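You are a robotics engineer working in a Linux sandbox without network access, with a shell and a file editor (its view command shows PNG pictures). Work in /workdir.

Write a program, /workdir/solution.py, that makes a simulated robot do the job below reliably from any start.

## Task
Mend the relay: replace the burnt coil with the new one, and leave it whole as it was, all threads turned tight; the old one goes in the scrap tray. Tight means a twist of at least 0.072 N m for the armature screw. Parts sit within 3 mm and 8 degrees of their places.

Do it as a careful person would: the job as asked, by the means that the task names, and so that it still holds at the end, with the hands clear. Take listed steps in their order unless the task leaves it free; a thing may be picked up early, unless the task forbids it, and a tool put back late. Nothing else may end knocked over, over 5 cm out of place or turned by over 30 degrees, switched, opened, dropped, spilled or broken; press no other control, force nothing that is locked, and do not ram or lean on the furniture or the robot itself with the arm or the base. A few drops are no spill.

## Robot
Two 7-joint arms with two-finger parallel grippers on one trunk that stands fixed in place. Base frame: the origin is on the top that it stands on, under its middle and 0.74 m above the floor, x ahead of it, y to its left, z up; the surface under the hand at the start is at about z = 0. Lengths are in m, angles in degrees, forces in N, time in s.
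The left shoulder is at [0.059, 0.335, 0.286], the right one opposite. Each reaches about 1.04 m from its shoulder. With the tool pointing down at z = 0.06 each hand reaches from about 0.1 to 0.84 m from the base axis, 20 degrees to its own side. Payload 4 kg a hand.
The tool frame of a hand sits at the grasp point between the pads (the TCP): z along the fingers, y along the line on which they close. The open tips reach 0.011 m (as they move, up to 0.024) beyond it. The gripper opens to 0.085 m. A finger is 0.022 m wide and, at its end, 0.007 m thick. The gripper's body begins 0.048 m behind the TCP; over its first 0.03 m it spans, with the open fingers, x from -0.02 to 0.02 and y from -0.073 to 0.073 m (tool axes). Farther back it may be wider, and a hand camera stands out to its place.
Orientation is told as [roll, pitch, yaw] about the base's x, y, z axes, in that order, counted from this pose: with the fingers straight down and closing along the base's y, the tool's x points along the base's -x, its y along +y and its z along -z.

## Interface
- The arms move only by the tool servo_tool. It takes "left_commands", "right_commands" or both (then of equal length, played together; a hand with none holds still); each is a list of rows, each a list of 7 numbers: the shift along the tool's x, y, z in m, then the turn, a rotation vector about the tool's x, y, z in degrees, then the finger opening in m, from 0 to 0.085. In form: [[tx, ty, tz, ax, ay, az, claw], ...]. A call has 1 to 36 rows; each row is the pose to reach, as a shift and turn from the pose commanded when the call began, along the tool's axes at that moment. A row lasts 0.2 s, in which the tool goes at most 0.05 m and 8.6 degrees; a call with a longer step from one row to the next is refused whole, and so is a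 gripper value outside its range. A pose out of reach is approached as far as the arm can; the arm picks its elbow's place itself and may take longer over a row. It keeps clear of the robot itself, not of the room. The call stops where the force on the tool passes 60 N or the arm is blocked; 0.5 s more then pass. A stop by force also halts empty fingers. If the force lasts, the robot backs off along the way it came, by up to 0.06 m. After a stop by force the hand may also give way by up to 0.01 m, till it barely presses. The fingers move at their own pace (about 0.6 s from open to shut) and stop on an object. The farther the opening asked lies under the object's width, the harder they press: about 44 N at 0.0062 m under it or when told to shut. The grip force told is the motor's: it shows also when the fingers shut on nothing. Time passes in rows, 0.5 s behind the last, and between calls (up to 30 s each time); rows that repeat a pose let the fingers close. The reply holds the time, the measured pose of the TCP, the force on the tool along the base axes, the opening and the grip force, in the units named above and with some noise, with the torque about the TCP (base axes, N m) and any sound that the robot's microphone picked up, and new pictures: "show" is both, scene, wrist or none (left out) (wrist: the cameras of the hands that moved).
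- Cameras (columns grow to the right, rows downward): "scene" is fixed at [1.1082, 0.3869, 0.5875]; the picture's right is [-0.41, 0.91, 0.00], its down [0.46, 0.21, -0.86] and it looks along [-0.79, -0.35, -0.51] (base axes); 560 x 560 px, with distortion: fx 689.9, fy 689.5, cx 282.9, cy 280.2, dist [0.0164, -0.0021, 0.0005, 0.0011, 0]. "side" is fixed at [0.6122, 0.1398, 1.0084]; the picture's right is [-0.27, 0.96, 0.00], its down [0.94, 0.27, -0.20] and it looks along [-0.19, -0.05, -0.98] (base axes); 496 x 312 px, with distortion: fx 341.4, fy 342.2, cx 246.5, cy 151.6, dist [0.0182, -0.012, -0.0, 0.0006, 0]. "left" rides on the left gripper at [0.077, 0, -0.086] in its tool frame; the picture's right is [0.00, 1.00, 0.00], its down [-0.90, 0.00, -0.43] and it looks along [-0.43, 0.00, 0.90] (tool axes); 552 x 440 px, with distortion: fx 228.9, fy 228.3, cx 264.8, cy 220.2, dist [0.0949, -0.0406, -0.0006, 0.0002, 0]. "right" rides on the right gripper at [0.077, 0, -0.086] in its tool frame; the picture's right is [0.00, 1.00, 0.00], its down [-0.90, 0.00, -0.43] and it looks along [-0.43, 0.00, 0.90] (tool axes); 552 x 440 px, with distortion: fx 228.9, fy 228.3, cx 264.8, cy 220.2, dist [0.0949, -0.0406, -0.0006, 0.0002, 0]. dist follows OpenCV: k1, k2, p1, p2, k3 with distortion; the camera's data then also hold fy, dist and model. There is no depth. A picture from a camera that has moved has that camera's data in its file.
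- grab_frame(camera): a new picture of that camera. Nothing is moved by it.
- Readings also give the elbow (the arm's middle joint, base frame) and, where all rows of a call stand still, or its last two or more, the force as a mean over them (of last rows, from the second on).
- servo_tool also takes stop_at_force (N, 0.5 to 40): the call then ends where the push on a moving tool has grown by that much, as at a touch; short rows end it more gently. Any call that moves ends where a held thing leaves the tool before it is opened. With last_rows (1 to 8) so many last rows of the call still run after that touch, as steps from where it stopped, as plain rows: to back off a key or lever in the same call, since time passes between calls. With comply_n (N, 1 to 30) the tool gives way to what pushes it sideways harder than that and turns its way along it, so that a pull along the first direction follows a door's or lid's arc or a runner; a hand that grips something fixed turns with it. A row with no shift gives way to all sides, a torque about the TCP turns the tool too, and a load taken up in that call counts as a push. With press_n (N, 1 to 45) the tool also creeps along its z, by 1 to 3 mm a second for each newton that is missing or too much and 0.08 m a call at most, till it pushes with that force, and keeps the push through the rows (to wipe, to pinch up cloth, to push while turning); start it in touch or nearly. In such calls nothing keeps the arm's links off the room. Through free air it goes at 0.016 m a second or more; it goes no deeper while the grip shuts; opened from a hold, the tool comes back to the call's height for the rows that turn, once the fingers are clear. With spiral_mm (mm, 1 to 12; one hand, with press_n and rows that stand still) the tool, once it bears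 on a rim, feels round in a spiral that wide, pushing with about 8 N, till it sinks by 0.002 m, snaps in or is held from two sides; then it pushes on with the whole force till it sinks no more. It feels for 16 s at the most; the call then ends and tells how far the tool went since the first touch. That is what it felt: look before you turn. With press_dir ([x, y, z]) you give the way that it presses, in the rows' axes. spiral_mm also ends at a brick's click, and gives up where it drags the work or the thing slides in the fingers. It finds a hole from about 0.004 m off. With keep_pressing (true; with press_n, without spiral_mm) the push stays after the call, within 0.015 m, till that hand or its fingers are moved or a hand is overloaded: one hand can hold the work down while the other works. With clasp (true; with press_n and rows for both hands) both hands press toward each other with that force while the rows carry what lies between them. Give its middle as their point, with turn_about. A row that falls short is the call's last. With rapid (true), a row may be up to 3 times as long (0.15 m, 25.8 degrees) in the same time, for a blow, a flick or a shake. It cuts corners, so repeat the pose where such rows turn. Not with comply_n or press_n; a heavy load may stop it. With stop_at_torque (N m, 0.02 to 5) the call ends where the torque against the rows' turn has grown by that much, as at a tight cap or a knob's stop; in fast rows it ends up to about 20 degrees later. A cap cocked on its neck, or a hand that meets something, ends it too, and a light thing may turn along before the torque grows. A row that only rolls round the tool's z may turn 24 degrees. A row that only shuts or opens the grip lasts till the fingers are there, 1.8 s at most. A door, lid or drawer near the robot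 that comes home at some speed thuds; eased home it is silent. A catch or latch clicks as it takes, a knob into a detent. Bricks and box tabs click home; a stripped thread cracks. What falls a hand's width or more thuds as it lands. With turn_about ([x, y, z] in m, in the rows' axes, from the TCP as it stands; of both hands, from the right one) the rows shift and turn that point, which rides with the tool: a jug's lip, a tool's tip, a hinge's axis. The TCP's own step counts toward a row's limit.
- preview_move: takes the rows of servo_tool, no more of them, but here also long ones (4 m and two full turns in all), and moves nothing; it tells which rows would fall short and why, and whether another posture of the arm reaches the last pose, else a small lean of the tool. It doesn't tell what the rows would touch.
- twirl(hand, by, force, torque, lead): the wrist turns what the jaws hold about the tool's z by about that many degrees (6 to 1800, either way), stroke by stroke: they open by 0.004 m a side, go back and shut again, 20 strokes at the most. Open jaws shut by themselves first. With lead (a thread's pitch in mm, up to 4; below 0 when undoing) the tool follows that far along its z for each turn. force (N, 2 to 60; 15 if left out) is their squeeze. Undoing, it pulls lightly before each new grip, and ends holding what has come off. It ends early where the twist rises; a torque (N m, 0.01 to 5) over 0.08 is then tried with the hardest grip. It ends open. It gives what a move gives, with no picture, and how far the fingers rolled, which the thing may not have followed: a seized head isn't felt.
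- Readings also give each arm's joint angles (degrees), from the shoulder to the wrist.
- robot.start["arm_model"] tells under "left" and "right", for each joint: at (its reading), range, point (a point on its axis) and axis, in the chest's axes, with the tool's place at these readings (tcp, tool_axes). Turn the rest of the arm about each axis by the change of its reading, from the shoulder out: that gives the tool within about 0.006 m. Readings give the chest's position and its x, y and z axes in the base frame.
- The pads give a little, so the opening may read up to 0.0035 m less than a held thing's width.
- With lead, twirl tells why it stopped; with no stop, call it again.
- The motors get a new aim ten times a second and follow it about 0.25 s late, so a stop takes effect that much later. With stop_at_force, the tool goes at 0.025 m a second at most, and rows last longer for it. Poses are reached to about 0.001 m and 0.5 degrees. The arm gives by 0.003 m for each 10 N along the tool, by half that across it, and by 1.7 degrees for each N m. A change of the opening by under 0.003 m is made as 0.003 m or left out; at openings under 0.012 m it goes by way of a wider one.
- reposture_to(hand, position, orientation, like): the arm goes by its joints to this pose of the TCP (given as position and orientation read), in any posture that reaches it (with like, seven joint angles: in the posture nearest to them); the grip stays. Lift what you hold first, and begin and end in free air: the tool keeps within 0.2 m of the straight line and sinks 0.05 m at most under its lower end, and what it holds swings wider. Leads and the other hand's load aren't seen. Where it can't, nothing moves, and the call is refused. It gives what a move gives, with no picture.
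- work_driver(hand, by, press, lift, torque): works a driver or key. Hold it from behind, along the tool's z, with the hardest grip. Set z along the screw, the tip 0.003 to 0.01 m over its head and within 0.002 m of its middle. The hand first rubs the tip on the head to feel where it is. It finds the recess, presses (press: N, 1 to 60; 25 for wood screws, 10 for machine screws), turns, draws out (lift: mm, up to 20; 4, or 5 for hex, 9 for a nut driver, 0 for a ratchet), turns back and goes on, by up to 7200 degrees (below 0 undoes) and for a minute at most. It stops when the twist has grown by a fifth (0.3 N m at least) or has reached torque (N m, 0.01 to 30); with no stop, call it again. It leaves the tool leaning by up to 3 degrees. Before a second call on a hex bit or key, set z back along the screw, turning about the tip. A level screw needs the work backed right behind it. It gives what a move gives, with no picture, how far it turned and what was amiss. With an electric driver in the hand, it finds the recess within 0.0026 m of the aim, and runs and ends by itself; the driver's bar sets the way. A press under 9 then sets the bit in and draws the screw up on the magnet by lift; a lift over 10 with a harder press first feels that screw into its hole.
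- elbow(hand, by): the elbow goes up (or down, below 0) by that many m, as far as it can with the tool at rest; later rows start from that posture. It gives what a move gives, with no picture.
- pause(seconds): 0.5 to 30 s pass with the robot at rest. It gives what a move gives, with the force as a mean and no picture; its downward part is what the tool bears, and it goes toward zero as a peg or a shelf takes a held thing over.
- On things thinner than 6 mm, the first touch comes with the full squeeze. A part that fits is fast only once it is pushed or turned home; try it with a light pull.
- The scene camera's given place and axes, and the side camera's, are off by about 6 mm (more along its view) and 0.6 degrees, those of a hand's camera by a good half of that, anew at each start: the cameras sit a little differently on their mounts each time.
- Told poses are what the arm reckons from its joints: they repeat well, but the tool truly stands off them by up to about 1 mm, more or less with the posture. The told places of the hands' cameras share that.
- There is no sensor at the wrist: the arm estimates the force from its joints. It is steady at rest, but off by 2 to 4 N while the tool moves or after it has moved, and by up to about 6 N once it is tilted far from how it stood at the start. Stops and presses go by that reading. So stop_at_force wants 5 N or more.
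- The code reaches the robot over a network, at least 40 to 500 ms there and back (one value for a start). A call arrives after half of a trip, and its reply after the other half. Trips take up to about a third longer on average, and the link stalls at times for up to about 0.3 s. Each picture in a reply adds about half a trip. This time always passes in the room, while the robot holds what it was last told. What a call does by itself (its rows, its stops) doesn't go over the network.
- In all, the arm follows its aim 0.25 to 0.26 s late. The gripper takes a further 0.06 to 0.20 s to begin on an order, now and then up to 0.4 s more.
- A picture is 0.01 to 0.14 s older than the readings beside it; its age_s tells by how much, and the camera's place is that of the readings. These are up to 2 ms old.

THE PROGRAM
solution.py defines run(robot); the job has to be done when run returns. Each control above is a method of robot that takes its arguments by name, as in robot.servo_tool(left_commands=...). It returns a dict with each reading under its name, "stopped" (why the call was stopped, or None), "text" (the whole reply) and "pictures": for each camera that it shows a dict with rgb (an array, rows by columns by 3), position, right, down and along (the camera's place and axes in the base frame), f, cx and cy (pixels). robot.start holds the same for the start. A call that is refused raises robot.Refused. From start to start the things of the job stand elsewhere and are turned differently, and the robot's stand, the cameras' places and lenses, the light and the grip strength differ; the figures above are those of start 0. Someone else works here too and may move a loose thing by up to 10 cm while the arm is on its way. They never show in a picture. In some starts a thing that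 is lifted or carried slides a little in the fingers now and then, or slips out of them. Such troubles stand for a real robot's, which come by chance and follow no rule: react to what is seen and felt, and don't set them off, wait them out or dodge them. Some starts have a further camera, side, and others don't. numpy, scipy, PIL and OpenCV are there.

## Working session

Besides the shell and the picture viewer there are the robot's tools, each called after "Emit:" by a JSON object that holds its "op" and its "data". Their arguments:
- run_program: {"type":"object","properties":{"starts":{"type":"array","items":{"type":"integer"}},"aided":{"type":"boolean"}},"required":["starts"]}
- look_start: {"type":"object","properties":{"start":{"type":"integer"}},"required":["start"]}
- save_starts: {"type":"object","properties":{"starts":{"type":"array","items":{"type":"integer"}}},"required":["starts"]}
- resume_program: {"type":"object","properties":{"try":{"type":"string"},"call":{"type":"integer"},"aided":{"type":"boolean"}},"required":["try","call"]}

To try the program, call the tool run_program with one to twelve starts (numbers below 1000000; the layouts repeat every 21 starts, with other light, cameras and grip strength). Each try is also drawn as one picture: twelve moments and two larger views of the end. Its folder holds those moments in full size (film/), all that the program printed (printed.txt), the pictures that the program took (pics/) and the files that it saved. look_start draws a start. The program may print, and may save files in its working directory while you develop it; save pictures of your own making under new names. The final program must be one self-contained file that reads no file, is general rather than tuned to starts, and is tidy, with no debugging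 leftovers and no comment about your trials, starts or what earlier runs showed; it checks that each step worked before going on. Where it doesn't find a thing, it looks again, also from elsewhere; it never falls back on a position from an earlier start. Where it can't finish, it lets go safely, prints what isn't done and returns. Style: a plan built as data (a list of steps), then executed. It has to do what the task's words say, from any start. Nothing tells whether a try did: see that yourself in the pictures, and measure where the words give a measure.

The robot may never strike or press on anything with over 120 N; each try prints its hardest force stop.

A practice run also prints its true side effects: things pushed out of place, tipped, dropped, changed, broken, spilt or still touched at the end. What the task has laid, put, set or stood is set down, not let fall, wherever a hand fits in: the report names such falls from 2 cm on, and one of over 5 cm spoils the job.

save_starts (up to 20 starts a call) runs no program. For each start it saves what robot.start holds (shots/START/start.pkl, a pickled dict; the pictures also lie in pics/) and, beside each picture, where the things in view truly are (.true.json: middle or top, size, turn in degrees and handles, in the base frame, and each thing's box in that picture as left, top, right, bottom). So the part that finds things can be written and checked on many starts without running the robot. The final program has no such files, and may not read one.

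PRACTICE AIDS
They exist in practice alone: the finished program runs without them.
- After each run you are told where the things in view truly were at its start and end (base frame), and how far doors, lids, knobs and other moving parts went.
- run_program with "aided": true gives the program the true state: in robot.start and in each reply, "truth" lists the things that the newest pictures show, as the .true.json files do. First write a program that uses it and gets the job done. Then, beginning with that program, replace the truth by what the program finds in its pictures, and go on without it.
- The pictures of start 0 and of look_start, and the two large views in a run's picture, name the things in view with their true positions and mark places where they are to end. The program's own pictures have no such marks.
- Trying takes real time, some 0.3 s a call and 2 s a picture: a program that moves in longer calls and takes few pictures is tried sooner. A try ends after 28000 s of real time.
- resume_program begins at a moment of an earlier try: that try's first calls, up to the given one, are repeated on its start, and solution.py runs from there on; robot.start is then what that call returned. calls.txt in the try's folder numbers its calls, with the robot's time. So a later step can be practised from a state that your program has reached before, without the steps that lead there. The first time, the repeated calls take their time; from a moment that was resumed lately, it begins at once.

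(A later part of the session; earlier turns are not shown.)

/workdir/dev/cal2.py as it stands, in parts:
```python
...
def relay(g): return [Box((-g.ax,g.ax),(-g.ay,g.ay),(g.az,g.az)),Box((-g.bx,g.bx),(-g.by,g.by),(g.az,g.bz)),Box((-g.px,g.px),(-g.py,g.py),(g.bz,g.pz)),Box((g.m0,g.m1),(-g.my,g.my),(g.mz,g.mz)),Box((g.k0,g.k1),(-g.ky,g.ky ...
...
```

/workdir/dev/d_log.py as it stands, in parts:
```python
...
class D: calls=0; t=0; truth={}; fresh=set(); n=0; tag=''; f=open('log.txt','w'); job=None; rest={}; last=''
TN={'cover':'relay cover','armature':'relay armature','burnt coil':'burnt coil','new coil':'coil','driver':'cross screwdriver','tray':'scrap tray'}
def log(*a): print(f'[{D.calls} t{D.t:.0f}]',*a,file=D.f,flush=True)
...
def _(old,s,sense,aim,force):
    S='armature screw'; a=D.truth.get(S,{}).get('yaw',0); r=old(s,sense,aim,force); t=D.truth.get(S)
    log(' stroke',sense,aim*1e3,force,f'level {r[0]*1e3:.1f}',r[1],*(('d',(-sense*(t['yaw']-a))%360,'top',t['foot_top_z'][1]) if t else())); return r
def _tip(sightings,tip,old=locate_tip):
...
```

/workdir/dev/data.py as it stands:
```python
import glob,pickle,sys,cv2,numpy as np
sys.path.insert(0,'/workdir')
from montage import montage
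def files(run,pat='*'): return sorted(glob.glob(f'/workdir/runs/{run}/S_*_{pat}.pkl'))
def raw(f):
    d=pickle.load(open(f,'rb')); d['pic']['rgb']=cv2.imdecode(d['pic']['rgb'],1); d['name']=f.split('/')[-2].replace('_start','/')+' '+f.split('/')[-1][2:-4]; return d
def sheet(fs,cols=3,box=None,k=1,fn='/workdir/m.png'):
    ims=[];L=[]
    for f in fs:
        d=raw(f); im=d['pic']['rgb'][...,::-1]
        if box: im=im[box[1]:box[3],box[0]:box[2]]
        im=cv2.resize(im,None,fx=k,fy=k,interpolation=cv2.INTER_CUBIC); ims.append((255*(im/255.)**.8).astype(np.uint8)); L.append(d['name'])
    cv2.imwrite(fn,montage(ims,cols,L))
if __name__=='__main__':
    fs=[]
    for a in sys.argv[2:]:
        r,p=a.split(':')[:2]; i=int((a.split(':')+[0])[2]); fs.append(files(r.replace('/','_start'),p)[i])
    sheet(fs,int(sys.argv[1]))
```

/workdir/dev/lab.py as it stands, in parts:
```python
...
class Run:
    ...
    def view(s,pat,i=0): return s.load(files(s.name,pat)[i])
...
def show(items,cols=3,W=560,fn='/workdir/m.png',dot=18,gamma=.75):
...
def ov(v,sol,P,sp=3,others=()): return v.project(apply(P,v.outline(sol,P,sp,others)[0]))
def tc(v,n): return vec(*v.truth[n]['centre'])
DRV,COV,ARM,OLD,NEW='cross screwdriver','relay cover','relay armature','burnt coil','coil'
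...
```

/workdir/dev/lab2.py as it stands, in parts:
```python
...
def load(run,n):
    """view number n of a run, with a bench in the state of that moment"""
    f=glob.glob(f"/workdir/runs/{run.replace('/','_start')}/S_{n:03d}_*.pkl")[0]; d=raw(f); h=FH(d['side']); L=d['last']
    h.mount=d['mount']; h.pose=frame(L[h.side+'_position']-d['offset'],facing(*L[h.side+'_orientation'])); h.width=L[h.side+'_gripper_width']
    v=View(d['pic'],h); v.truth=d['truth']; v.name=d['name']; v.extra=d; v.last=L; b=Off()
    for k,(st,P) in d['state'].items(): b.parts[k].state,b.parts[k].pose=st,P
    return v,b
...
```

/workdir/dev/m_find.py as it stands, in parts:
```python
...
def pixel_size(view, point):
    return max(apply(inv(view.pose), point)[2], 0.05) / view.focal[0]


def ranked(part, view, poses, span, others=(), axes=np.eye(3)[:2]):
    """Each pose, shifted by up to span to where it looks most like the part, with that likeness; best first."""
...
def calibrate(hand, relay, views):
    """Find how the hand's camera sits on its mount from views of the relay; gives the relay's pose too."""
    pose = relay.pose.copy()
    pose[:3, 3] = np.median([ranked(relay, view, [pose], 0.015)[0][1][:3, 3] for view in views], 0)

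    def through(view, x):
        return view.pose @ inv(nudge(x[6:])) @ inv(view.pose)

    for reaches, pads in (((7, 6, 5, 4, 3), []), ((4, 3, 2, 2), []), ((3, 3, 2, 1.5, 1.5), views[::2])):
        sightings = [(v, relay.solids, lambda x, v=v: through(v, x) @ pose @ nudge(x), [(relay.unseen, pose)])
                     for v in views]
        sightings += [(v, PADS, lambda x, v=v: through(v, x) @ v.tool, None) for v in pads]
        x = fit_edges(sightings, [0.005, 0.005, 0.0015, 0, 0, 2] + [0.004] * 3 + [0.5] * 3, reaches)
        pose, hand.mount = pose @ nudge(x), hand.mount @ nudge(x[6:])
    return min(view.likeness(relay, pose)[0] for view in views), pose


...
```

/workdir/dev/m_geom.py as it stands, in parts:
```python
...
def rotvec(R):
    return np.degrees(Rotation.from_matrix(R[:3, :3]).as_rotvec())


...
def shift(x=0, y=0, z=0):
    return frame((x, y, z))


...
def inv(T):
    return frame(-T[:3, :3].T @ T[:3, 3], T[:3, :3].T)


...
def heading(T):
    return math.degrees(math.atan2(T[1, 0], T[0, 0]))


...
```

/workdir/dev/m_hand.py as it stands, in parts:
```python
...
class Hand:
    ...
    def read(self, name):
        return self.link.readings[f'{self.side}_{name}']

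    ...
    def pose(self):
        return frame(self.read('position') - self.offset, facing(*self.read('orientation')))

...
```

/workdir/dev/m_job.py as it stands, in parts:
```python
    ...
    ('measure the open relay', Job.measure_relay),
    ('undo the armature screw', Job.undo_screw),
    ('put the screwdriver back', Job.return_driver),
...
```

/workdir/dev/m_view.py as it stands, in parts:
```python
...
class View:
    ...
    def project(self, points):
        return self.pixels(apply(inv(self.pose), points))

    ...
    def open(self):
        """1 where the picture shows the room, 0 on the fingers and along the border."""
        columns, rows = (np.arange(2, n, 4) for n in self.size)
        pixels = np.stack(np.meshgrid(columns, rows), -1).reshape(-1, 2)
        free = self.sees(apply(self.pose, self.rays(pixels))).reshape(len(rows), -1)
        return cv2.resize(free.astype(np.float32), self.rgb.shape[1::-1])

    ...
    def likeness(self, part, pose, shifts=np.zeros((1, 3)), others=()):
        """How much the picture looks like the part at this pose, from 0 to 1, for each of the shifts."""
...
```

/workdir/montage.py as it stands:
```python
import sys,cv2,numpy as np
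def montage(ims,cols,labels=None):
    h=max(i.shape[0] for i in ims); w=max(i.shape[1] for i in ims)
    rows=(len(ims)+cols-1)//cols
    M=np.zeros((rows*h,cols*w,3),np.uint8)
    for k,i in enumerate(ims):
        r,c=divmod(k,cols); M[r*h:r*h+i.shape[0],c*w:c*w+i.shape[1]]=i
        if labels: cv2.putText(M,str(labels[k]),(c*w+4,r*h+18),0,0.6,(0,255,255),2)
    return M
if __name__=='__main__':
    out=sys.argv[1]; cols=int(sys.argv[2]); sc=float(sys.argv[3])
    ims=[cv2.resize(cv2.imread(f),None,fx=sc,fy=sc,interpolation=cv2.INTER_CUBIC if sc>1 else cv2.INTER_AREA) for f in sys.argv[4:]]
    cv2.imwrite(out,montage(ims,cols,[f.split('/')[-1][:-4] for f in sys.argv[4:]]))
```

```bash
cd /workdir && cat > t3.py <<'E'
from data import *
for r in sys.argv[1:]:
    print(r); last=None
    for f in files(r.replace('/','_start')):
        d=pickle.load(open(f,'rb')); t=d['truth']; s=t.get('armature screw'); a=t.get('relay armature')
        if not s: continue
        k=(tuple(s['centre']),s['tilt'],tuple(a['centre']),a['tilt'])
        if k!=last: print('  ',f.split('/')[-1][2:-4],'screw',s['centre'],s['tilt'],s['foot_top_z'],'arm',a['centre'],a['yaw'],a['tilt'])
        last=k
E
./py t3.py 025/21 025/32 025/29 025/31 | head -80; ./lg 025/29 236 340 | cut -c1-190
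```

```text
025/21
   001_survey screw [0.425, 0.07, 0.077] 0 [0.071, 0.084] arm [0.452, 0.07, 0.084] 180.0 0
   034_gauge_tip screw [0.425, 0.07, 0.082] 0 [0.076, 0.089] arm [0.452, 0.07, 0.084] 180.0 0
   041_review_hold screw [0.425, 0.07, 0.09] 0 [0.083, 0.096] arm [0.453, 0.069, 0.096] -180.0 0
   043_review_hold screw [0.352, 0.21, 0.026] 0 [0.019, 0.032] arm [0.379, 0.21, 0.032] 180.0 0
   044_release screw [0.351, 0.211, 0.007] 0 [0.0, 0.013] arm [0.379, 0.211, 0.007] 180.0 0
   056_review_hold screw [0.423, 0.072, 0.107] 0 [0.1, 0.113] arm [0.451, 0.071, 0.113] -180.0 0
   057_release screw [0.426, 0.068, 0.082] 50 [0.073, 0.091] arm [0.452, 0.07, 0.084] -180.0 0
   064_gauge_tip screw [0.423, 0.067, 0.082] 43 [0.074, 0.091] arm [0.452, 0.069, 0.084] 180.0 0
   067_gauge_tip screw [0.423, 0.067, 0.082] 45 [0.073, 0.091] arm [0.452, 0.069, 0.084] 180.0 0
   070_gauge_tip screw [0.423, 0.067, 0.082] 48 [0.073, 0.091] arm [0.452, 0.069, 0.084] 180.0 0
   073_gauge_tip screw [0.423, 0.068, 0.082] 46 [0.072, 0.091] arm [0.452, 0.069, 0.084] -180.0 0
   076_gauge_tip screw [0.423, 0.068, 0.082] 44 [0.073, 0.09] arm [0.452, 0.069, 0.084] 180.0 0
   079_gauge_tip screw [0.423, 0.068, 0.081] 44 [0.072, 0.091] arm [0.452, 0.069, 0.084] 180.0 0
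   082_gauge_tip screw [0.423, 0.068, 0.082] 45 [0.072, 0.091] arm [0.452, 0.069, 0.084] 180.0 0
   085_gauge_tip screw [0.422, 0.067, 0.082] 50 [0.074, 0.09] arm [0.452, 0.069, 0.084] 180.0 0
   088_gauge_tip screw [0.326, 0.011, 0.004] 74 [-0.004, 0.011] arm [0.368, 0.132, 0.079] 111.0 43
   089_gauge_tip screw [0.326, 0.011, 0.004] 74 [-0.004, 0.011] arm [0.352, 0.18, 0.036] -70.0 41
   090_gauge_tip screw [0.326, 0.011, 0.004] 74 [-0.004, 0.011] arm [0.391, 0.164, 0.054] -164.0 42
   091_release screw [0.326, 0.011, 0.004] 74 [-0.004, 0.011] arm [0.331, 0.163, 0.011] -88.0 89
025/32
   001_survey screw [0.525, 0.12, 0.077] 0 [0.071, 0.084] arm [0.552, 0.12, 0.084] 180.0 0
   034_gauge_tip screw [0.525, 0.12, 0.082] 0 [0.076, 0.089] arm [0.552, 0.12, 0.084] 180.0 0
   041_review_hold screw [0.525, 0.12, 0.089] 0 [0.083, 0.096] arm [0.552, 0.12, 0.095] -180.0 0
   043_review_hold screw [0.392, 0.24, 0.026] 0 [0.019, 0.033] arm [0.419, 0.239, 0.032] -180.0 0
   044_release screw [0.392, 0.24, 0.007] 0 [0.0, 0.013] arm [0.419, 0.24, 0.007] -180.0 0
   056_review_hold screw [0.524, 0.12, 0.106] 0 [0.099, 0.112] arm [0.552, 0.12, 0.112] 180.0 0
   057_release screw [0.525, 0.12, 0.082] 0 [0.076, 0.089] arm [0.552, 0.12, 0.084] -180.0 0
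   064_gauge_tip screw [0.525, 0.12, 0.077] 0 [0.071, 0.084] arm [0.552, 0.12, 0.084] -180.0 0
025/29
   003_survey screw [0.475, 0.07, 0.077] 0 [0.071, 0.084] arm [0.502, 0.07, 0.084] 180.0 0
   034_gauge_tip screw [0.475, 0.07, 0.082] 0 [0.076, 0.089] arm [0.502, 0.07, 0.084] 180.0 0
   041_review_hold screw [0.475, 0.07, 0.09] 0 [0.083, 0.096] arm [0.502, 0.07, 0.096] -180.0 0
   043_review_hold screw [0.479, 0.251, 0.059] 0 [0.052, 0.065] arm [0.452, 0.251, 0.065] 0.0 0
   044_release screw [0.484, 0.234, 0.004] 78 [-0.004, 0.011] arm [0.465, 0.231, 0.007] -55.0 180
025/31
   001_survey screw [0.475, 0.07, 0.077] 0 [0.071, 0.084] arm [0.502, 0.07, 0.084] 180.0 0
   034_gauge_tip screw [0.475, 0.07, 0.082] 0 [0.076, 0.089] arm [0.502, 0.07, 0.084] 180.0 0
   041_review_hold screw [0.475, 0.07, 0.089] 0 [0.083, 0.096] arm [0.502, 0.07, 0.095] -180.0 0
   043_review_hold screw [0.478, 0.251, 0.058] 0 [0.052, 0.065] arm [0.452, 0.251, 0.064] 0.0 0
   044_release screw [0.452, 0.264, 0.037] 130 [0.029, 0.046] arm [0.443, 0.257, 0.028] 6.0 41
[238 t629] match armature fitted 038_pick 0.69 d [-0.67 0.32 0.] err [-1.22 0.54 -0.85] yaw -0.4 tilt 0/0
[239 t631] match armature fitted 039_pick 0.85 d [1.85 -0.1 0.] err [0.63 0.44 -0.85] yaw -0.2 tilt 0/0
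[245 t640] match armature fitted 040_pick 0.85 d [0.06 -0.3 0.] err [0.69 0.14 -0.85] yaw 0.0 tilt 0/0
[246 t642] close left True 0.0219 [-0.4, -0.6, -1.6] [0.0, -0.2, -0.2] q [28. 40. -3. 88. 3. 51. 148.]
[247 t645] INHAND relay armature left [6. -0.42 19.37] belief [5.78 0. 19.33] yaw -180.0 tilt 0 z 0.096
[249 t647] spot armature [449.45 250.22 -0.15]
[253 t661] STOPPED stopped in row 6 (left hand): the force on the tool changed by as much as was asked; the commanded pose now lies on the row's line, as far along as the tool got
[254 t662] STOPPED stopped in row 3 (left hand): the force on the tool changed by as much as was asked; the commanded pose now lies on the row's line, as far along as the tool got
[254 t662] lower armature 42.0 [0.36 0.38] q [42. 38. 43. 116. -39. 41. 26.] err [-2.16 0.7 0.16] yaw -0.0 tilt 0/0
[255 t664] MOVED coil [0.488, 0.261, 0.021] yaw 39.0 tilt 0
[255 t664] AT relay armature [0.465, 0.231, 0.007] yaw -55.0 tilt 180
[257 t667] match armature parked 044_release 0.03 d [8.25 2.89 0.] err [-7.3 22.11 -0.85] yaw 72.5 tilt 0/180
[257 t667] match armature loose 044_release 0.42 d [5.62 3.06 4.] err [-158.58 2.2 8.05] yaw 22.5 tilt 95/180
[257 t667] match armature loose 044_release 0.50 d [5.18 8.55 4.] err [-167.67 9.02 8.05] yaw 20.3 tilt 102/180
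[257 t667] search armature 044_release 0.42 [297.33 240.02 15.05] err [-167.67 9.02 8.05] yaw 20.3 tilt 102/180
[257 t667] TROUBLE Retry the armature is not where it was ['set_aside:1271', 'set_down:1198', 'follow:1015']
[257 t667] == recover
[258 t670] == set_aside
[260 t675] match armature lost 045_find 0.53 d [14.71 1.25 4.] err [-153.82 1.54 8.05] yaw 18.6 tilt 101/180
[260 t675] match armature lost 045_find 0.51 d [0.12 0.06 0.] err [38.17 -158.8 4.05] yaw 52.7 tilt 90/180
[260 t675] search armature 045_find 0.45 [311.18 232.54 15.05] err [-153.82 1.54 8.05] yaw 18.6 tilt 101/180
[262 t683] match armature lost 046_find 0.43 d [-0.14 0.29 -0.02] err [-149.47 20.68 4.03] yaw -13.8 tilt 90/180
[262 t683] search armature 046_find 0.37 [315.53 251.68 11.03] err [-149.47 20.68 4.03] yaw -13.8 tilt 90/180
[264 t693] match armature lost 047_find 0.54 d [14.76 -5.42 4.] err [-171.5 6.93 8.05] yaw 25.0 tilt 82/180
[264 t693] search armature 047_find 0.46 [293.5 237.93 15.05] err [-171.5 6.93 8.05] yaw 25.0 tilt 82/180
[266 t701] match armature lost 048_find 0.40 d [-0.08 8.49 8.] err [-29.03 -480.22 7.15] yaw 56.3 tilt 0/180
[266 t701] match armature lost 048_find 0.55 d [-1.72 8.07 7.88] err [-30.25 -460.7 12.23] yaw 67.6 tilt 90/180
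[266 t701] match armature lost 048_find 0.60 d [9.55 7.96 4.3] err [-157.19 2.17 8.13] yaw 8.0 tilt 85/180
[266 t701] search armature 048_find 0.51 [307.81 233.17 15.13] err [-157.19 2.17 8.13] yaw 8.0 tilt 85/180
[269 t710] match armature lost 049_find 0.54 d [-8.27 -10.46 3.91] err [-165.46 -8.29 12.04] yaw 22.1 tilt 90/180
[273 t718] match armature lost 050_find 0.49 d [1.6 0.5 -4.09] err [-155.59 2.68 4.04] yaw -7.1 tilt 90/180
[276 t730] match armature lost 051_find 0.54 d [0.03 -0.1 0.] err [-2.2 -493.44 -0.85] yaw 69.6 tilt 0/180
[276 t730] match armature lost 051_find 0.50 d [0.12 0.14 0.] err [-15.07 -466.23 4.05] yaw 69.4 tilt 90/180
[276 t730] match armature lost 051_find 0.59 d [-0.09 0.22 0.] err [-4.04 -488.61 4.05] yaw 67.2 tilt 90/180
[276 t730] search armature 051_find 0.54 [462.8 -262.44 6.15] err [-2.2 -493.44 -0.85] yaw 69.6 tilt 0/180
[279 t742] match armature lost 052_find 0.00 d [0. 0. 0.] err [-2.2 -493.44 -0.85] yaw 69.6 tilt 0/180
[283 t750] match armature lost 053_find 0.00 d [0. 0. 0.] err [-2.2 -493.44 -0.85] yaw 69.6 tilt 0/180
[286 t763] search armature 054_find 0.19 [727.37 -188.43 11.05] err [262.37 -419.43 4.05] yaw -0.4 tilt 90/180
[288 t768] match armature lost 055_find 0.39 d [1.35 2.43 4.] err [-3.37 6.94 3.15] yaw -2.2 tilt 14/180
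[288 t768] match armature lost 055_find 0.34 d [-0.16 -0.1 0.04] err [0.31 -11.08 4.13] yaw -76.6 tilt 90/180
[288 t768] search armature 055_find 0.39 [461.63 237.94 10.15] err [-3.37 6.94 3.15] yaw -2.2 tilt 14/180
[290 t774] match armature lost 056_find 0.38 d [0.35 -0.01 0.] err [70.67 -164.41 4.05] yaw 43.7 tilt 90/180
[290 t774] match armature lost 056_find 0.56 d [0.73 1.45 0.03] err [80.04 -162.34 4.08] yaw 28.7 tilt 90/180
[290 t774] search armature 056_find 0.47 [545.04 68.66 11.08] err [80.04 -162.34 4.08] yaw 28.7 tilt 90/180
[293 t784] match armature lost 057_find 0.07 d [-12.17 9.7 -0.03] err [67.86 -152.64 4.05] yaw 19.4 tilt 90/180
[297 t792] match armature lost 058_find 0.07 d [-6.28 -2.76 7.97] err [73.76 -165.1 12.05] yaw 13.1 tilt 90/180
[300 t797] match armature lost 059_find 0.31 d [-0.95 -0.71 0.] err [166.49 -544.52 -0.85] yaw 41.8 tilt 0/180
[300 t797] match armature lost 059_find 0.62 d [-7.31 2.47 4.] err [29.06 -171.6 8.05] yaw 66.6 tilt 83/180
[300 t797] search armature 059_find 0.52 [494.06 59.4 15.05] err [29.06 -171.6 8.05] yaw 66.6 tilt 83/180
[303 t807] match armature lost 060_find 0.32 d [-0.2 0.7 0.] err [28.86 -170.9 8.05] yaw 67.7 tilt 83/180
[307 t815] match armature lost 061_find 0.73 d [-12.88 -12.25 -0.01] err [16.19 -183.85 8.04] yaw 52.4 tilt 102/180
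[311 t821] match armature loose 062_pick 0.41 d [9.98 -11.01 0.04] err [26.17 -194.86 8.08] yaw 52.2 tilt 102/180
[311 t821] match armature loose 062_pick 0.53 d [0.08 -0.29 0.] err [47.32 -199.4 4.05] yaw -85.6 tilt 90/180
[311 t821] match armature loose 062_pick 0.58 d [0.86 6.96 8.] err [30.09 -202.83 12.05] yaw -17.4 tilt 90/180
[311 t821] search armature 062_pick 0.49 [495.09 28.17 19.05] err [30.09 -202.83 12.05] yaw -17.4 tilt 90/180
[313 t827] STOPPED stopped in row 2 (left hand): the force on the tool passed its limit at 77 N (the readings are from after the stop); the commanded pose is now the measured one
[313 t827] TROUBLE Retry the left hand was stopped: stopped in row 2 (left hand): the force on the tool passed its limit at 77 N (the readings are from after the stop); the commanded pose is
[313 t827] == recover
[314 t829] == set_aside
[318 t832] match armature loose 063_pick 0.47 d [1.34 0.35 0.] err [27.5 -194.51 8.08] yaw 51.8 tilt 102/180
[318 t832] match armature loose 063_pick 0.68 d [1.52 0.67 4.95] err [29.61 -207.24 7.81] yaw -14.0 tilt 102/180
[318 t832] match armature loose 063_pick 0.56 d [0.55 1.82 0.] err [45.52 -195.2 3.89] yaw 48.0 tilt 92/180
[318 t832] search armature 063_pick 0.58 [494.61 23.76 14.81] err [29.61 -207.24 7.81] yaw -14.0 tilt 102/180
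[320 t840] TROUBLE Retry the left hand fell short of its goal ['set_aside:1270', 'lift:1252', 'pick:1114', 'look:1104', 'look:327', 'move:244']
[320 t840] == recover
[322 t843] == set_aside
[326 t847] match armature loose 064_pick 0.01 d [-9.25 8.47 4.25] err [20.36 -198.77 12.06] yaw -30.8 tilt 90/180
[326 t847] match armature loose 064_pick 0.80 d [0.11 -0.02 0.] err [-13.68 -145.48 4.05] yaw 55.6 tilt 90/180
[326 t847] match armature loose 064_pick 0.80 d [10.81 0.96 0.] err [3.5 -144.42 4.05] yaw 65.0 tilt 90/180
[326 t847] search armature 064_pick 0.68 [468.5 86.58 11.05] err [3.5 -144.42 4.05] yaw 65.0 tilt 90/180
[326 t847] TROUBLE Retry the armature has been moved ['set_aside:1270', 'lift:1252', 'pick:1111', 'look:1106']
[326 t847] == recover
[327 t852] TEXT ['left hand out of reach, approached as far as the arm can: row 4 (row 4: joint 6 at its end (1 is at the shoulder); short by 0.008 m and 0.0 degrees)']
[328 t853] TEXT ['left hand out of reach, approached as far as the arm can: row 1 (row 1: joint 6 at its end (1 is at the shoulder); short by 0.007 m and 0.0 degrees)']
[328 t853] TROUBLE Retry the left hand fell short of its goal ['recover:1586', 'move:244']
[328 t853] == recover
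[329 t854] TEXT ['left hand out of reach, approached as far as the arm can: row 1 (row 1: joint 6 at its end (1 is at the shoulder); short by 0.008 m and 0.0 degrees)']
[330 t854] TEXT ['left hand out of reach, approached as far as the arm can: row 1 (row 1: joint 6 at its end (1 is at the shoulder); short by 0.008 m and 0.0 degrees)']
[330 t854] TROUBLE Retry the left hand fell short of its goal ['recover:1586', 'move:244']
[330 t854] == recover
[331 t855] TEXT ['left hand out of reach, approached as far as the arm can: row 1 (row 1: joint 6 at its end (1 is at the shoulder); short by 0.008 m and 0.0 degrees)']
[332 t856] TEXT ['left hand out of reach, approached as far as the arm can: row 1 (row 1: joint 6 at its end (1 is at the shoulder); short by 0.008 m and 0.0 degrees)']
[332 t856] TROUBLE Retry the left hand fell short of its goal ['recover:1586', 'move:244']
[332 t856] == recover
[333 t857] TEXT ['left hand out of reach, approached as far as the arm can: row 1 (row 1: joint 6 at its end (1 is at the shoulder); short by 0.008 m and 0.0 degrees)']
[334 t857] TEXT ['left hand out of reach, approached as far as the arm can: row 1 (row 1: joint 6 at its end (1 is at the shoulder); short by 0.008 m and 0.0 degrees)']
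[334 t857] TROUBLE Retry the left hand fell short of its goal ['recover:1586', 'move:244']
[334 t857] == recover
[335 t858] TEXT ['left hand out of reach, approached as far as the arm can: row 1 (row 1: joint 6 at its end (1 is at the shoulder); short by 0.008 m and 0.0 degrees)']
[336 t859] TEXT ['left hand out of reach, approached as far as the arm can: row 1 (row 1: joint 6 at its end (1 is at the shoulder); short by 0.008 m and 0.0 degrees)']
[336 t859] TROUBLE Retry the left hand fell short of its goal ['recover:1586', 'move:244']
[336 t859] == recover
[337 t860] TEXT ['left hand out of reach, approached as far as the arm can: row 1 (row 1: joint 6 at its end (1 is at the shoulder); short by 0.008 m and 0.0 degrees)']
[338 t860] TEXT ['left hand out of reach, approached as far as the arm can: row 1 (row 1: joint 6 at its end (1 is at the shoulder); short by 0.008 m and 0.0 degrees)']
[338 t860] TROUBLE Retry the left hand fell short of its goal ['recover:1586', 'move:244']
[338 t860] END {'coil': ([0.488, 0.261, 0.021], 39.0, 0), 'relay armature': ([0.465, 0.231, 0.007], -55.0, 180), 'relay cover': ([0.621, 0.27, 0.036], 180.0, 0), 'burnt coil': ([0.506, 0.07,
```

```bash
cd /workdir && cat > crop.py <<'E'
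# crop.py COLS HALF_MM run/start:n:thing ...   crops around a thing's true centre
from lab2 import *
items=[]
for a in sys.argv[3:]:
    r,n,w=a.split(':'); v,b=load(r,int(n)); w={'s':'armature screw','a':ARM,'d':DRV,'c':COV,'n':NEW,'o':OLD}.get(w)
    if w is None: items.append((v,[],[0,0,552,440])); continue
    c=tc(v,w); u=v.project(c); h=float(sys.argv[2])/1000/pixel_size(v,c)
    items.append((v,[],[int(max(0,u[0]-h)),int(max(0,u[1]-h)),int(u[0]+h),int(u[1]+h)]))
show(items,int(sys.argv[1]),W=int(os.environ.get('W',400)))
E
./py crop.py 4 25 025/21:40:s 025/21:44:s 025/21:55:s 025/21:56:s 025/21:57:s 025/32:55:s 025/32:56:s 025/32:57:s
```

```text
(no output)
```

View /workdir/m.png

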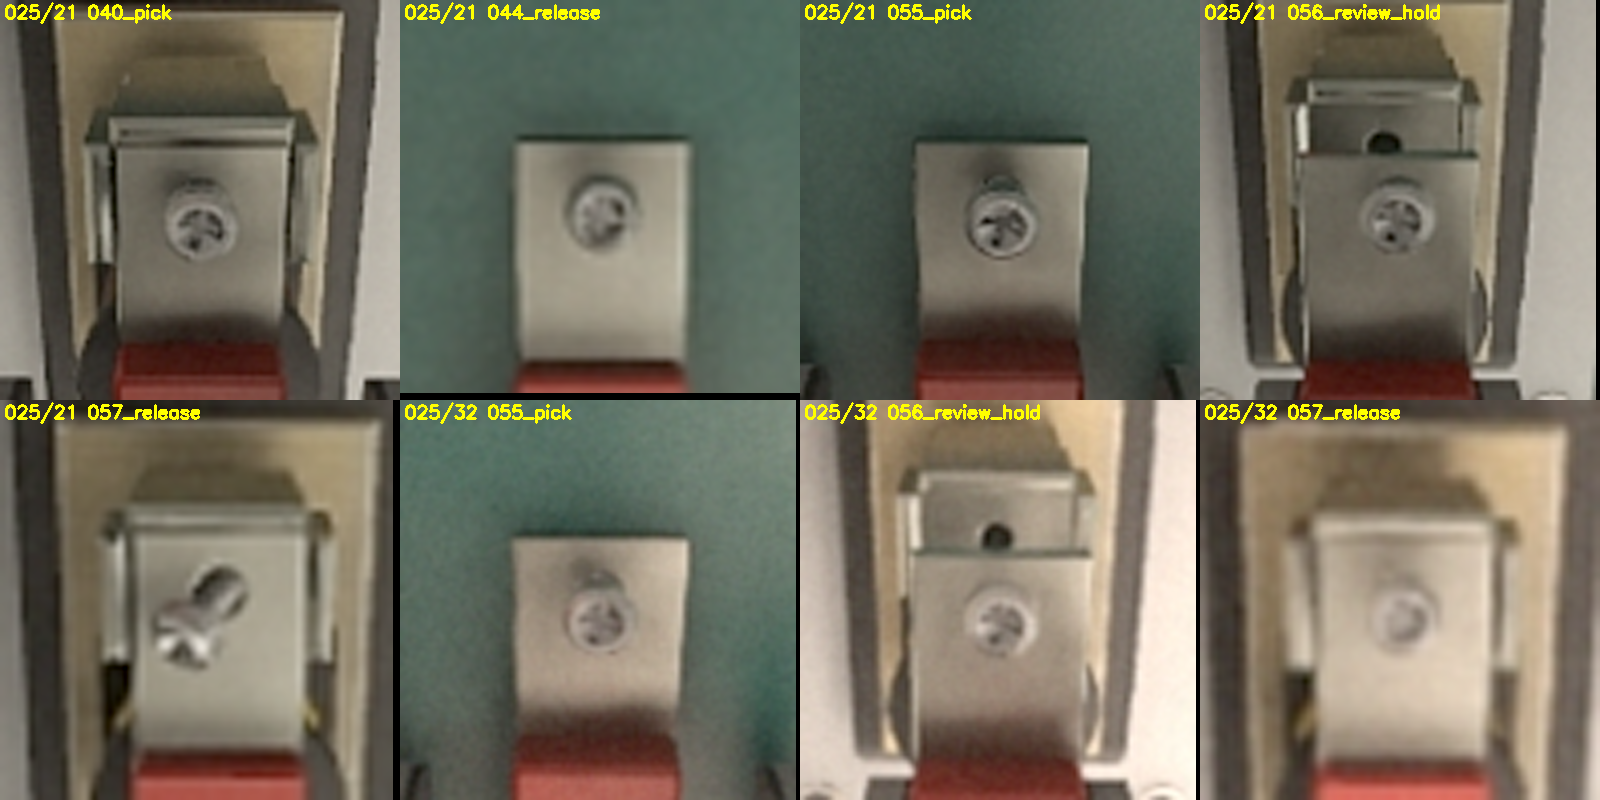

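```bash
cd /workdir && ./lg 025/25 56 90 | cut -c1-170; echo; ./lg 025/37 95 215 | grep -v " tip " | cut -c1-180 | head -50; echo; ./lg 025/38 62 130 | cut -c1-200 | head -36
```

```text
[56 t188] STOPPED stopped in row 15 (left hand): the force on the tool changed by as much as was asked; the commanded pose now lies on the row's line, as far along as the
[56 t188] lower cover 1.0 [0.3 0.04] q [1. 49. -1. 81. 1. 50. -2.] err [0.37 0.05 0.28] yaw 0.1 tilt 0/0
[57 t190] AT relay cover [0.62, 0.32, 0.036] yaw 180.0 tilt 0
[59 t192] match cover parked 017_release 0.86 d [0.09 0.13 0.] err [0.09 0.09 -0.73] yaw 0.1 tilt 0/0
[59 t192] == measure_relay
[66 t216] calibrate 0.69
[66 t216] measure left [550.56 120.1 -0.08] 0.10 offset [0. 0. 0.]
[74 t246] calibrate 0.16
[74 t246] TROUBLE Retry the right camera does not show the relay clearly ['measure_relay:1243', 'measure:1033']
[74 t246] == recover
[75 t249] == measure_relay
[83 t278] calibrate 0.69
[83 t278] measure left [550.63 119.94 -0.04] 0.04 offset [0. 0. 0.]

[96 t302] close left True 0.0291 [-1.3, 2.0, 1.5] [41.4, -0.1, -172.0] q [-32. 19. -5. 132. -47. 55. 56.]
[97 t303] INHAND cross screwdriver left [-0.53 4.64 67.42] belief [0. 0. 67.] yaw -82.0 tilt 45 z 0.128
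[115 t356] SLIDE cross screwdriver left [-0.4 4.95 62.9] belief [-0.02 -0.35 66.89] yaw 171.0 tilt 87 z 0.194
[115 t356] stroke -1 [0. 0.] 6 level 81.6 False d 66.0 top 0.084
[122 t373] stroke -1 [0. 0.] 6 level 77.4 False d 97.0 top 0.084
[129 t393] SLIDE cross screwdriver left [-78.88 42.29 148.35] belief [-0.02 -0.35 66.89] yaw -57.0 tilt 79 z 0.013
[129 t393] STOPPED stopped in row 15 (left hand): the held thing left the tool; the commanded pose is now the measured one
[129 t393] TROUBLE Slipped the driver slipped from the left hand ['undo_screw:1563', 'strokes:1551', 'gauge_tip:1463', 'move:240', 'play:232', 'send:204', 'check_hold:199']
[129 t393] == recover
[130 t395] AT cross screwdriver [0.308, 0.215, 0.013] yaw -57.0 tilt 79
[132 t398] == undo_screw
[136 t414] match driver lost 034_find 0.71 d [0.08 -0.18 0.] err [-3.31 -1.84 -0.49] yaw -3.4 tilt 0/79
[136 t414] search driver 034_find 0.71 [304.69 213.16 12.51] err [-3.31 -1.84 -0.49] yaw -3.4 tilt 0/79
[139 t423] match driver lost 035_find 0.69 d [-0.18 1.51 0.] err [-3.5 -0.33 -0.49] yaw -3.3 tilt 0/79
[144 t437] match driver loose 036_pick 0.62 d [0.77 -1.11 0.] err [-2.72 -1.43 -0.49] yaw -3.4 tilt 0/79
[145 t439] match driver loose 037_pick 0.62 d [-0.56 0.88 0.] err [-3.28 -0.55 -0.49] yaw -3.0 tilt 0/79
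[151 t450] match driver loose 038_pick 0.69 d [-0.01 0.76 0.] err [-3.3 0.21 -0.49] yaw -3.1 tilt 0/79
[152 t452] close right True 0.0256 [-0.3, 0.9, -0.2] [-0.1, 0.1, 120.1] q [68. 57. 2. 69. -1. 55. -126.]
[153 t455] INHAND cross screwdriver right [20.9 -3.39 14.02] belief [19.21 0. 13.92] yaw -7.0 tilt 79 z 0.04
[158 t465] STOPPED stopped in row 17 (right hand): the force on the tool changed by as much as was asked; the commanded pose now lies on the row's line, as far along as the tool go
[158 t465] lower driver 0.0 [-0.45 -0.81] q [74. 47. -10. 95. 12. 40. -100.] err [-2.34 -2.8 -0.52] yaw -2.6 tilt 0/79
[159 t467] AT cross screwdriver [0.168, 0.165, 0.013] yaw -7.0 tilt 79
[161 t470] match driver parked 039_release 0.65 d [1.01 -1.37 0.] err [-0.86 -3.38 -0.49] yaw -2.7 tilt 0/79
[166 t482] search armature 040_find 0.00 None 
[168 t487] match armature lost 041_find 0.41 d [0. 0.03 0.] err [-26.73 -23.84 -71.73] yaw -1.3 tilt 90/0
[168 t487] match armature lost 041_find 0.49 d [7.35 -5.85 1.18] err [-12.09 -26.96 -70.55] yaw -8.3 tilt 91/0
[168 t487] search armature 041_find 0.42 [489.91 43.04 13.45] err [-12.09 -26.96 -70.55] yaw -8.3 tilt 91/0
[170 t499] match armature lost 042_find 0.60 d [-5.16 -3.79 4.] err [12.71 19.77 -67.73] yaw -5.9 tilt 83/0
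[170 t499] match armature lost 042_find 0.65 d [0.85 0.67 -0.41] err [28.71 46.47 -71.73] yaw -8.9 tilt 90/0
[170 t499] search armature 042_find 0.55 [530.71 116.47 12.27] err [28.71 46.47 -71.73] yaw -8.9 tilt 90/0
[173 t507] match armature lost 043_find 0.14 d [-12.8 -10.1 8.] err [15.91 36.37 -63.73] yaw -26.5 tilt 90/0
[177 t516] match armature lost 044_find 0.13 d [-2.13 6.39 8.] err [26.57 52.86 -63.73] yaw -0.2 tilt 90/0
[180 t521] match armature lost 045_find 0.64 d [0.31 0.01 0.] err [-83.91 -298.53 -76.63] yaw -1.1 tilt 0/0
[180 t521] match armature lost 045_find 0.53 d [-0.18 0.04 0.] err [-82.87 -273.43 -71.73] yaw -3.4 tilt 90/0
[180 t521] match armature lost 045_find 0.61 d [-0.81 7.09 8.93] err [-83.84 -286.45 -62.8] yaw -1.7 tilt 90/0
[180 t521] search armature 045_find 0.64 [418.09 -228.53 7.37] err [-83.91 -298.53 -76.63] yaw -1.1 tilt 0/0
[183 t532] match armature lost 046_find 0.00 d [0. 0. 0.] err [-83.91 -298.53 -76.63] yaw -1.1 tilt 0/0
[187 t540] match armature lost 047_find 0.00 d [0. 0. 0.] err [-83.91 -298.53 -76.63] yaw -1.1 tilt 0/0
[190 t554] match armature lost 048_find 0.56 d [-3.26 7.36 8.] err [-56.66 -289.62 -68.63] yaw -1.1 tilt 0/0
[190 t554] match armature lost 048_find 0.54 d [-4.35 8.31 8.] err [-68.63 -264.11 -63.73] yaw -3.0 tilt 90/0
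[190 t554] match armature lost 048_find 0.49 d [0.1 0.25 0.] err [51.92 -14.59 -71.73] yaw -73.8 tilt 90/0
[190 t554] search armature 048_find 0.56 [445.34 -219.62 15.37] err [-56.66 -289.62 -68.63] yaw -1.1 tilt 0/0
[193 t567] match armature lost 049_find 0.00 d [0. 0. 0.] err [-56.66 -289.62 -68.63] yaw -1.1 tilt 0/0
[197 t576] match armature lost 050_find 0.37 d [3.84 6.58 0.] err [-52.81 -283.04 -68.63] yaw -1.2 tilt 0/0
[200 t589] match armature lost 051_find 0.47 d [-0.01 -0.43 0.] err [15.15 -7.3 -71.73] yaw -1.7 tilt 90/0
[200 t589] match armature lost 051_find 0.59 d [-8.54 1.09 4.01] err [12.87 -7.22 -67.72] yaw -13.1 tilt 89/0
[200 t589] search armature 051_find 0.50 [514.87 62.78 16.28] err [12.87 -7.22 -67.72] yaw -13.1 tilt 89/0
[203 t601] match armature lost 052_find 0.51 d [-10.81 11.27 -3.91] err [2.06 4.05 -71.64] yaw 1.2 tilt 89/0
[207 t610] match armature lost 053_find 0.44 d [-7.04 -11.26 -3.69] err [5.82 -18.48 -71.41] yaw -31.3 tilt 90/0
[210 t621] search armature 054_find 0.02 [512.53 290.36 12.27] err [10.53 220.36 -71.73] yaw -49.2 tilt 90/0

[63 t186] match cover parked 019_release 0.76 d [-12.8 0.87 0.] err [-7.8 0.95 -4.54] yaw 1.3 tilt 0/6
[63 t186] == measure_relay
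[70 t211] calibrate 0.68
[70 t211] measure left [399.78 70.19 0.83] 0.10 offset [0. 0. 0.]
[78 t241] calibrate 0.91
[78 t241] measure right [399.78 70.19 0.83] 0.10 offset [0.42 -0.43 -0.7]
[78 t241] == undo_screw
[81 t254] match driver parked 030_pick 0.70 d [-1.29 0.26 0.] err [0.57 -0.45 -2.73] yaw -0.9 tilt 0/0
[82 t256] match driver parked 031_pick 0.66 d [-0.58 -0.01 0.] err [-0.01 -0.46 -2.73] yaw -1.1 tilt 0/0
[86 t262] match driver parked 032_pick 0.77 d [-2.5 1.02 0.] err [-2.51 0.56 -2.73] yaw -1.2 tilt 0/0
[87 t264] close right True 0.0279 [-0.3, -0.5, 1.5] [0.0, -0.1, 159.8] q [94. 44. 0. 101. -0. 36. -115.]
[88 t266] INHAND cross screwdriver right [19.32 0.3 11.27] belief [17.32 0. 14.9] yaw -20.0 tilt 0 z 0.026
[90 t270] SLIDE cross screwdriver right [35.47 13.81 121.22] belief [17.32 0. 14.9] yaw -41.0 tilt 0 z 0.015
[90 t270] STOPPED stopped (right hand): the held thing left the tool; the commanded pose is now the measured one
[90 t270] TROUBLE Slipped the driver slipped from the right hand ['undo_screw:1561', 'fetch_driver:1442', 'travel:258', 'check_hold:199']
[90 t270] == recover
[91 t272] AT cross screwdriver [0.093, 0.211, 0.015] yaw -41.0 tilt 0
[92 t274] == undo_screw
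[96 t283] match driver lost 033_find 0.44 d [-0.37 0.21 0.] err [-0.16 -0.1 -2.94] yaw -0.9 tilt 1/0
[96 t283] search driver 033_find 0.44 [92.84 210.9 12.06] err [-0.16 -0.1 -2.94] yaw -0.9 tilt 1/0
[99 t289] match driver lost 034_find 0.50 d [-1.54 0.14 0.] err [-1.7 0.04 -2.94] yaw -0.7 tilt 1/0
[101 t292] REFUSED reposture_to it found no way there; nothing moved
[102 t297] TEXT ['right hand out of reach, approached as far as the arm can: row 20 (row 20: the arm would meet the other arm; short by 0.009 m and 1.0 degrees)']
[103 t298] TEXT ['right hand out of reach, approached as far as the arm can: row 1 (row 1: the arm would meet the other arm; short by 0.007 m and 1.0 degrees)']
[103 t298] TROUBLE Retry the right hand fell short of its goal ['undo_screw:1557', 'return_driver:1491', 'pick:1109', 'go:269', 'travel:256', 'move:244']
[103 t298] == recover
[104 t300] == undo_screw
[104 t300] REFUSED reposture_to it found no way there; nothing moved
[105 t301] TEXT ['right hand out of reach, approached as far as the arm can: row 2 (row 2: the arm would meet the other arm; short by 0.023 m and 0.0 degrees)']
[106 t302] TEXT ['right hand out of reach, approached as far as the arm can: row 1 (row 1: the arm would meet the other arm; short by 0.025 m and 0.0 degrees)']
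[106 t302] TROUBLE Retry the right hand fell short of its goal ['undo_screw:1557', 'return_driver:1491', 'pick:1109', 'go:269', 'travel:256', 'move:244']
[106 t302] == recover
[106 t302] == undo_screw
[106 t302] REFUSED reposture_to it found no way there; nothing moved
[107 t302] TEXT ['right hand out of reach, approached as far as the arm can: row 1 (row 1: the arm would meet the other arm; short by 0.025 m and 0.0 degrees)']
[108 t303] TEXT ['right hand out of reach, approached as far as the arm can: row 1 (row 1: the arm would meet the other arm; short by 0.025 m and 0.0 degrees)']
```

```bash
cd /workdir && cat > t4.py <<'E'
from lab2 import *
vs=[load('025/25',n)[0] for n in range(23,28)]; b=load('025/25',23)[1]; h=vs[0].hand
for v in vs: v.hand=h
print([v.name for v in vs]); R=b.relay
for v in vs:
    s,P=ranked(R,v,[R.pose],0.015)[0]; print(f'{s:.2f}',(P-R.pose)[:3,3]*1e3)
m0=h.mount.copy(); s,P=calibrate(h,R,vs); print(s,(P-R.pose)[:3,3]*1e3,[round(float(v.likeness(R,P)[0]),2) for v in vs],(inv(m0)@h.mount)[:3,3]*1e3,rotvec(inv(m0)@h.mount))
show([(v,[ov(v,R.solids,P,4,[(R.unseen,P)])],None) for v in vs],3,W=480)
E
./py t4.py
```

```text
['025/25 023_measure', '025/25 024_measure', '025/25 025_measure', '025/25 026_measure', '025/25 027_measure']
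0.86 [-2.87  5.75  0.  ]
0.91 [-4.22 -4.22  0.  ]
0.88 [ 4.17 -6.26  0.  ]
0.89 [6.32 2.11 0.  ]
0.88 [8.99 3.   0.  ]
0.16047314 [ 5.25  4.65 -0.74] [0.51, 0.16, 0.23, 0.88, 0.86] [3.56 1.07 2.54] [ 0.68 -0.6   0.05]
```

View /workdir/m.png

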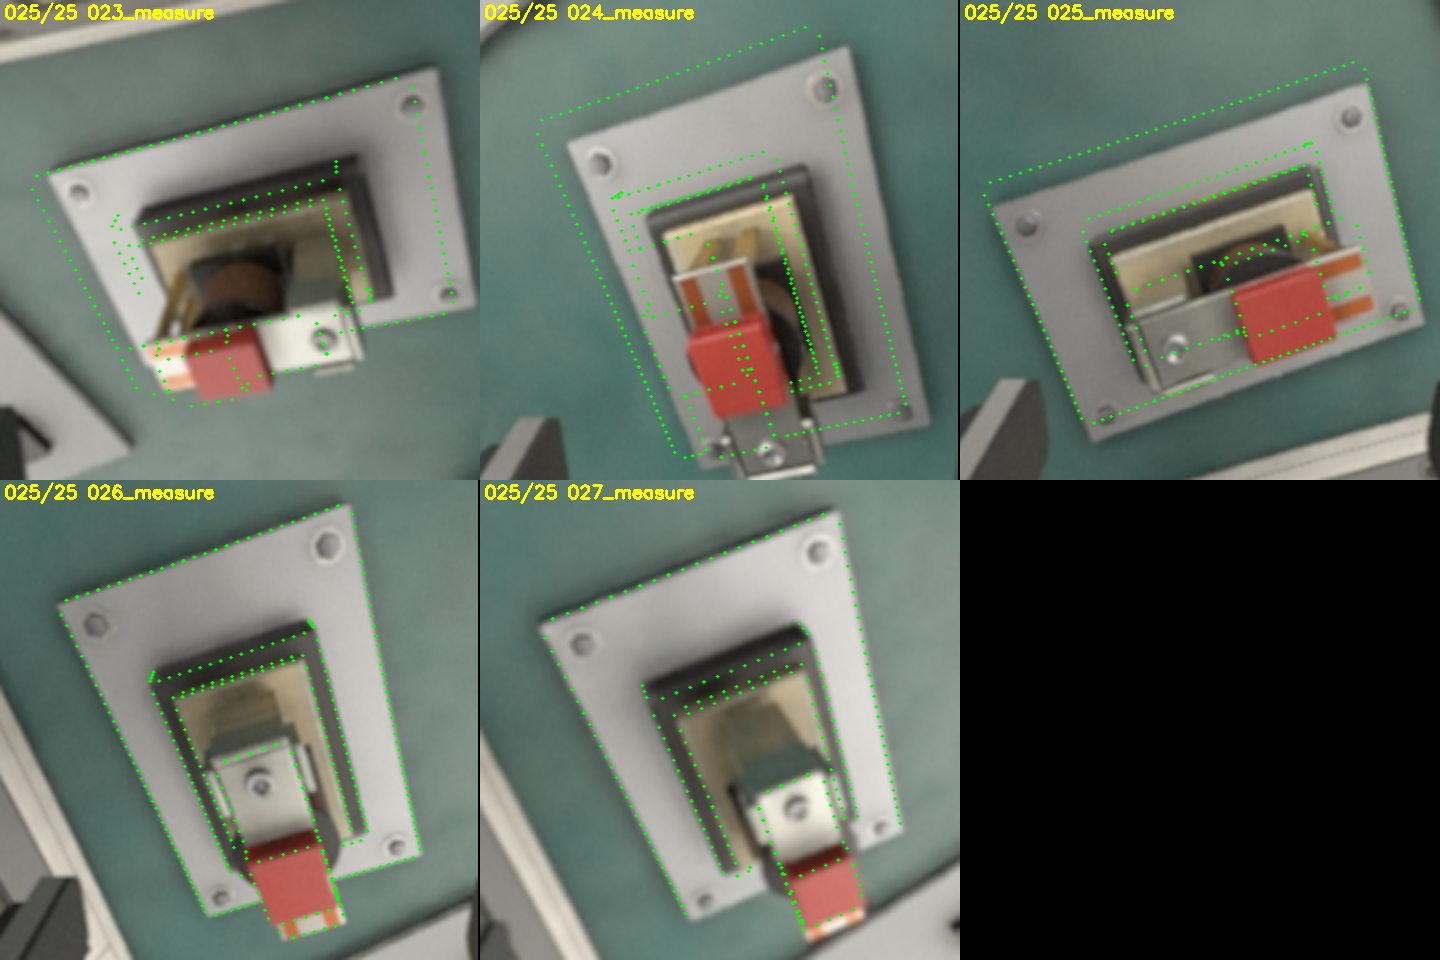

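```bash
cd /workdir && cat > sub.py <<'E'
def sub(f,a,b):
    f='/workdir/dev/'+f; s=open(f).read(); assert s.count(a)==1,(f,a,s.count(a)); open(f,'w').write(s.replace(a,b))
def between(f,a,b,new):
    f='/workdir/dev/'+f; s=open(f).read(); i=s.index(a); j=s.index(b,i+1) if b else len(s); open(f,'w').write(s[:i]+new+s[j:])
E
python - <<'E'
from sub import *
sub('m_find.py','''    pose = relay.pose.copy()
    pose[:3, 3] = np.median([ranked(relay, view, [pose], 0.015)[0][1][:3, 3] for view in views], 0)
''','''    pose, rows = relay.pose.copy(), []
    seen = np.concatenate([ranked(relay, view, [pose], 0.024)[0][1][:2, 3] for view in views])
    for R in (view.pose[:3, :3] for view in views):
        rows.append(np.c_[np.eye(2), np.outer(R[:2, 2], R[2, :2] / R[2, 2]) - R[:2, :2]])
    pose[0, 3], pose[1, 3], right, lower = np.linalg.lstsq(np.vstack(rows), seen, rcond=None)[0]
    hand.mount = hand.mount @ shift(right, lower)
''')
E
cat > t4.py <<'E'
from lab2 import *
for r in (21,25,29,31,32,34,37,38):
  fs=[int(f.split('/S_')[1][:3]) for f in files(f'025_start{r}','measure')][:15]
  for k in range(0,15,5):
    vs=[load(f'025/{r}',n)[0] for n in fs[k:k+5]]; b=load(f'025/{r}',fs[k])[1]; h=vs[0].hand
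    for v in vs: v.tool_=v.tool; v.hand=h
    R=b.relay; m0=h.mount.copy(); s,P=calibrate(h,R,vs); t=tc(vs[0],OLD)
    print(r,h.side,f'{s:.2f}',(P[:3,3]-(t[0]-.006,t[1],0))*1e3,f'{heading(P):.2f}',(inv(m0)@h.mount)[:3,3]*1e3,rotvec(inv(m0)@h.mount))
E
./py t4.py; sed -n 300,312p runs/025_start21/calls.txt | cut -c1-150; ls runs/025_start21 | grep -v S_
```

```text
21 left 0.63 [ 0.2  -0.03 -0.33] 0.06 [-1.03  0.52 -1.48] [ 0.5  -0.05 -0.14]
21 left 0.69 [ 0.02  0.06 -0.08] 0.09 [-0.11  0.03 -0.05] [-0.02  0.05 -0.  ]
21 right 0.88 [-0.25 -0.15  0.1 ] 0.19 [ 3.73  0.69 -6.86] [0.22 0.07 0.01]
25 left 0.62 [ 0.6  -0.04  0.02] 0.05 [ 1.49 -0.17 -8.72] [-0.04  0.19  0.02]
25 left 0.69 [ 0.55  0.1  -0.08] 0.10 [-0.09  0.16 -0.01] [ 0.09  0.02 -0.06]
25 right 0.86 [0.67 0.09 0.87] 0.13 [-2.79 -1.62 -0.74] [ 0.49 -0.45  0.03]
29 left 0.62 [-0.7   0.22 -0.37] 0.01 [-1.04  5.78 -1.67] [-0.2   0.2   0.09]
29 left 0.69 [-0.55  0.22 -0.15] -0.10 [ 0.18  0.07 -0.02] [ 0.05 -0.05  0.1 ]
29 right 0.89 [-1.02  0.11 -0.2 ] 0.02 [-1.76  2.79  2.29] [ 0.4  -0.05  0.2 ]
31 left 0.57 [-0.36  0.47  0.5 ] 0.03 [-1.47  2.21 -0.36] [ 0.21 -0.37 -0.04]
31 left 0.68 [-0.35  0.54  1.06] -0.01 [ 0.   -0.23 -0.69] [-0.12  0.02  0.06]
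31 right 0.90 [-0.09 -0.47 -0.02] 0.02 [-3.67  1.25  2.11] [ 0.18  0.01 -0.13]
32 left 0.61 [-0.38 -0.35  0.37] 0.08 [-1.65 -1.34 -2.62] [ 0.13  0.07 -0.57]
32 left 0.69 [-0.3  -0.37  0.43] 0.12 [-0.09 -0.06  0.08] [-0.03  0.04 -0.  ]
32 right 0.89 [0.27 0.13 0.16] 0.22 [ 0.43  3.44 -1.09] [ 0.08  0.02 -0.57]
34 left 0.61 [-0.11  0.44  0.78] 0.09 [-0.74 -2.24  0.27] [ 0.05 -0.03 -0.21]
34 left 0.68 [-0.25  0.43  1.24] 0.12 [ 0.16 -0.2  -0.54] [-0.08 -0.05  0.05]
34 right 0.90 [ 0.17 -0.11 -0.56] 0.07 [ 1.14  1.85 -3.07] [-0.04  0.31 -0.13]
37 left 0.65 [0.38 0.45 0.58] 0.12 [-0.61  1.4  -0.9 ] [-0.45  0.16 -0.22]
37 left 0.69 [0.29 0.41 1.07] 0.21 [-0.19 -0.18 -0.77] [-0.11  0.05 -0.11]
37 right 0.86 [-1.02  0.08  0.37] 0.21 [ 3.   -0.41  3.07] [ 0.42  0.46 -0.17]
38 left 0.65 [-0.13  0.08  0.2 ] 0.14 [ 3.04  0.4  -4.78] [ 0.13 -0.05  0.07]
38 left 0.68 [-0.22  0.19  0.83] 0.10 [-0.03 -0.24 -0.75] [-0.12  0.03  0.02]
38 right 0.91 [ 0.19 -0.24  0.13] 0.03 [-0.61  0.44  7.33] [ 0.36  0.32 -0.08]
300 771.9 s servo_tool
301 773.1 s servo_tool
302 774.1 s servo_tool
303 775.8 s servo_tool
304 777.6 s servo_tool
305 781.8 s servo_tool
306 782.8 s servo_tool
307 784.6 s servo_tool
308 785.9 s servo_tool
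309 787.1 s servo_tool
310 788.3 s servo_tool
311 792.5 s servo_tool
312 793.8 s servo_tool
calls.txt
film
film.png
log.txt
pics
printed.txt
solution.py
```

Emit:
{"op": "save_starts", "data": {"starts": [21]}}

```text
shots/21: start.pkl, pics/000_scene.true.json, pics/000_right.true.json, pics/000_left.true.json, pics/000_side.true.json
```

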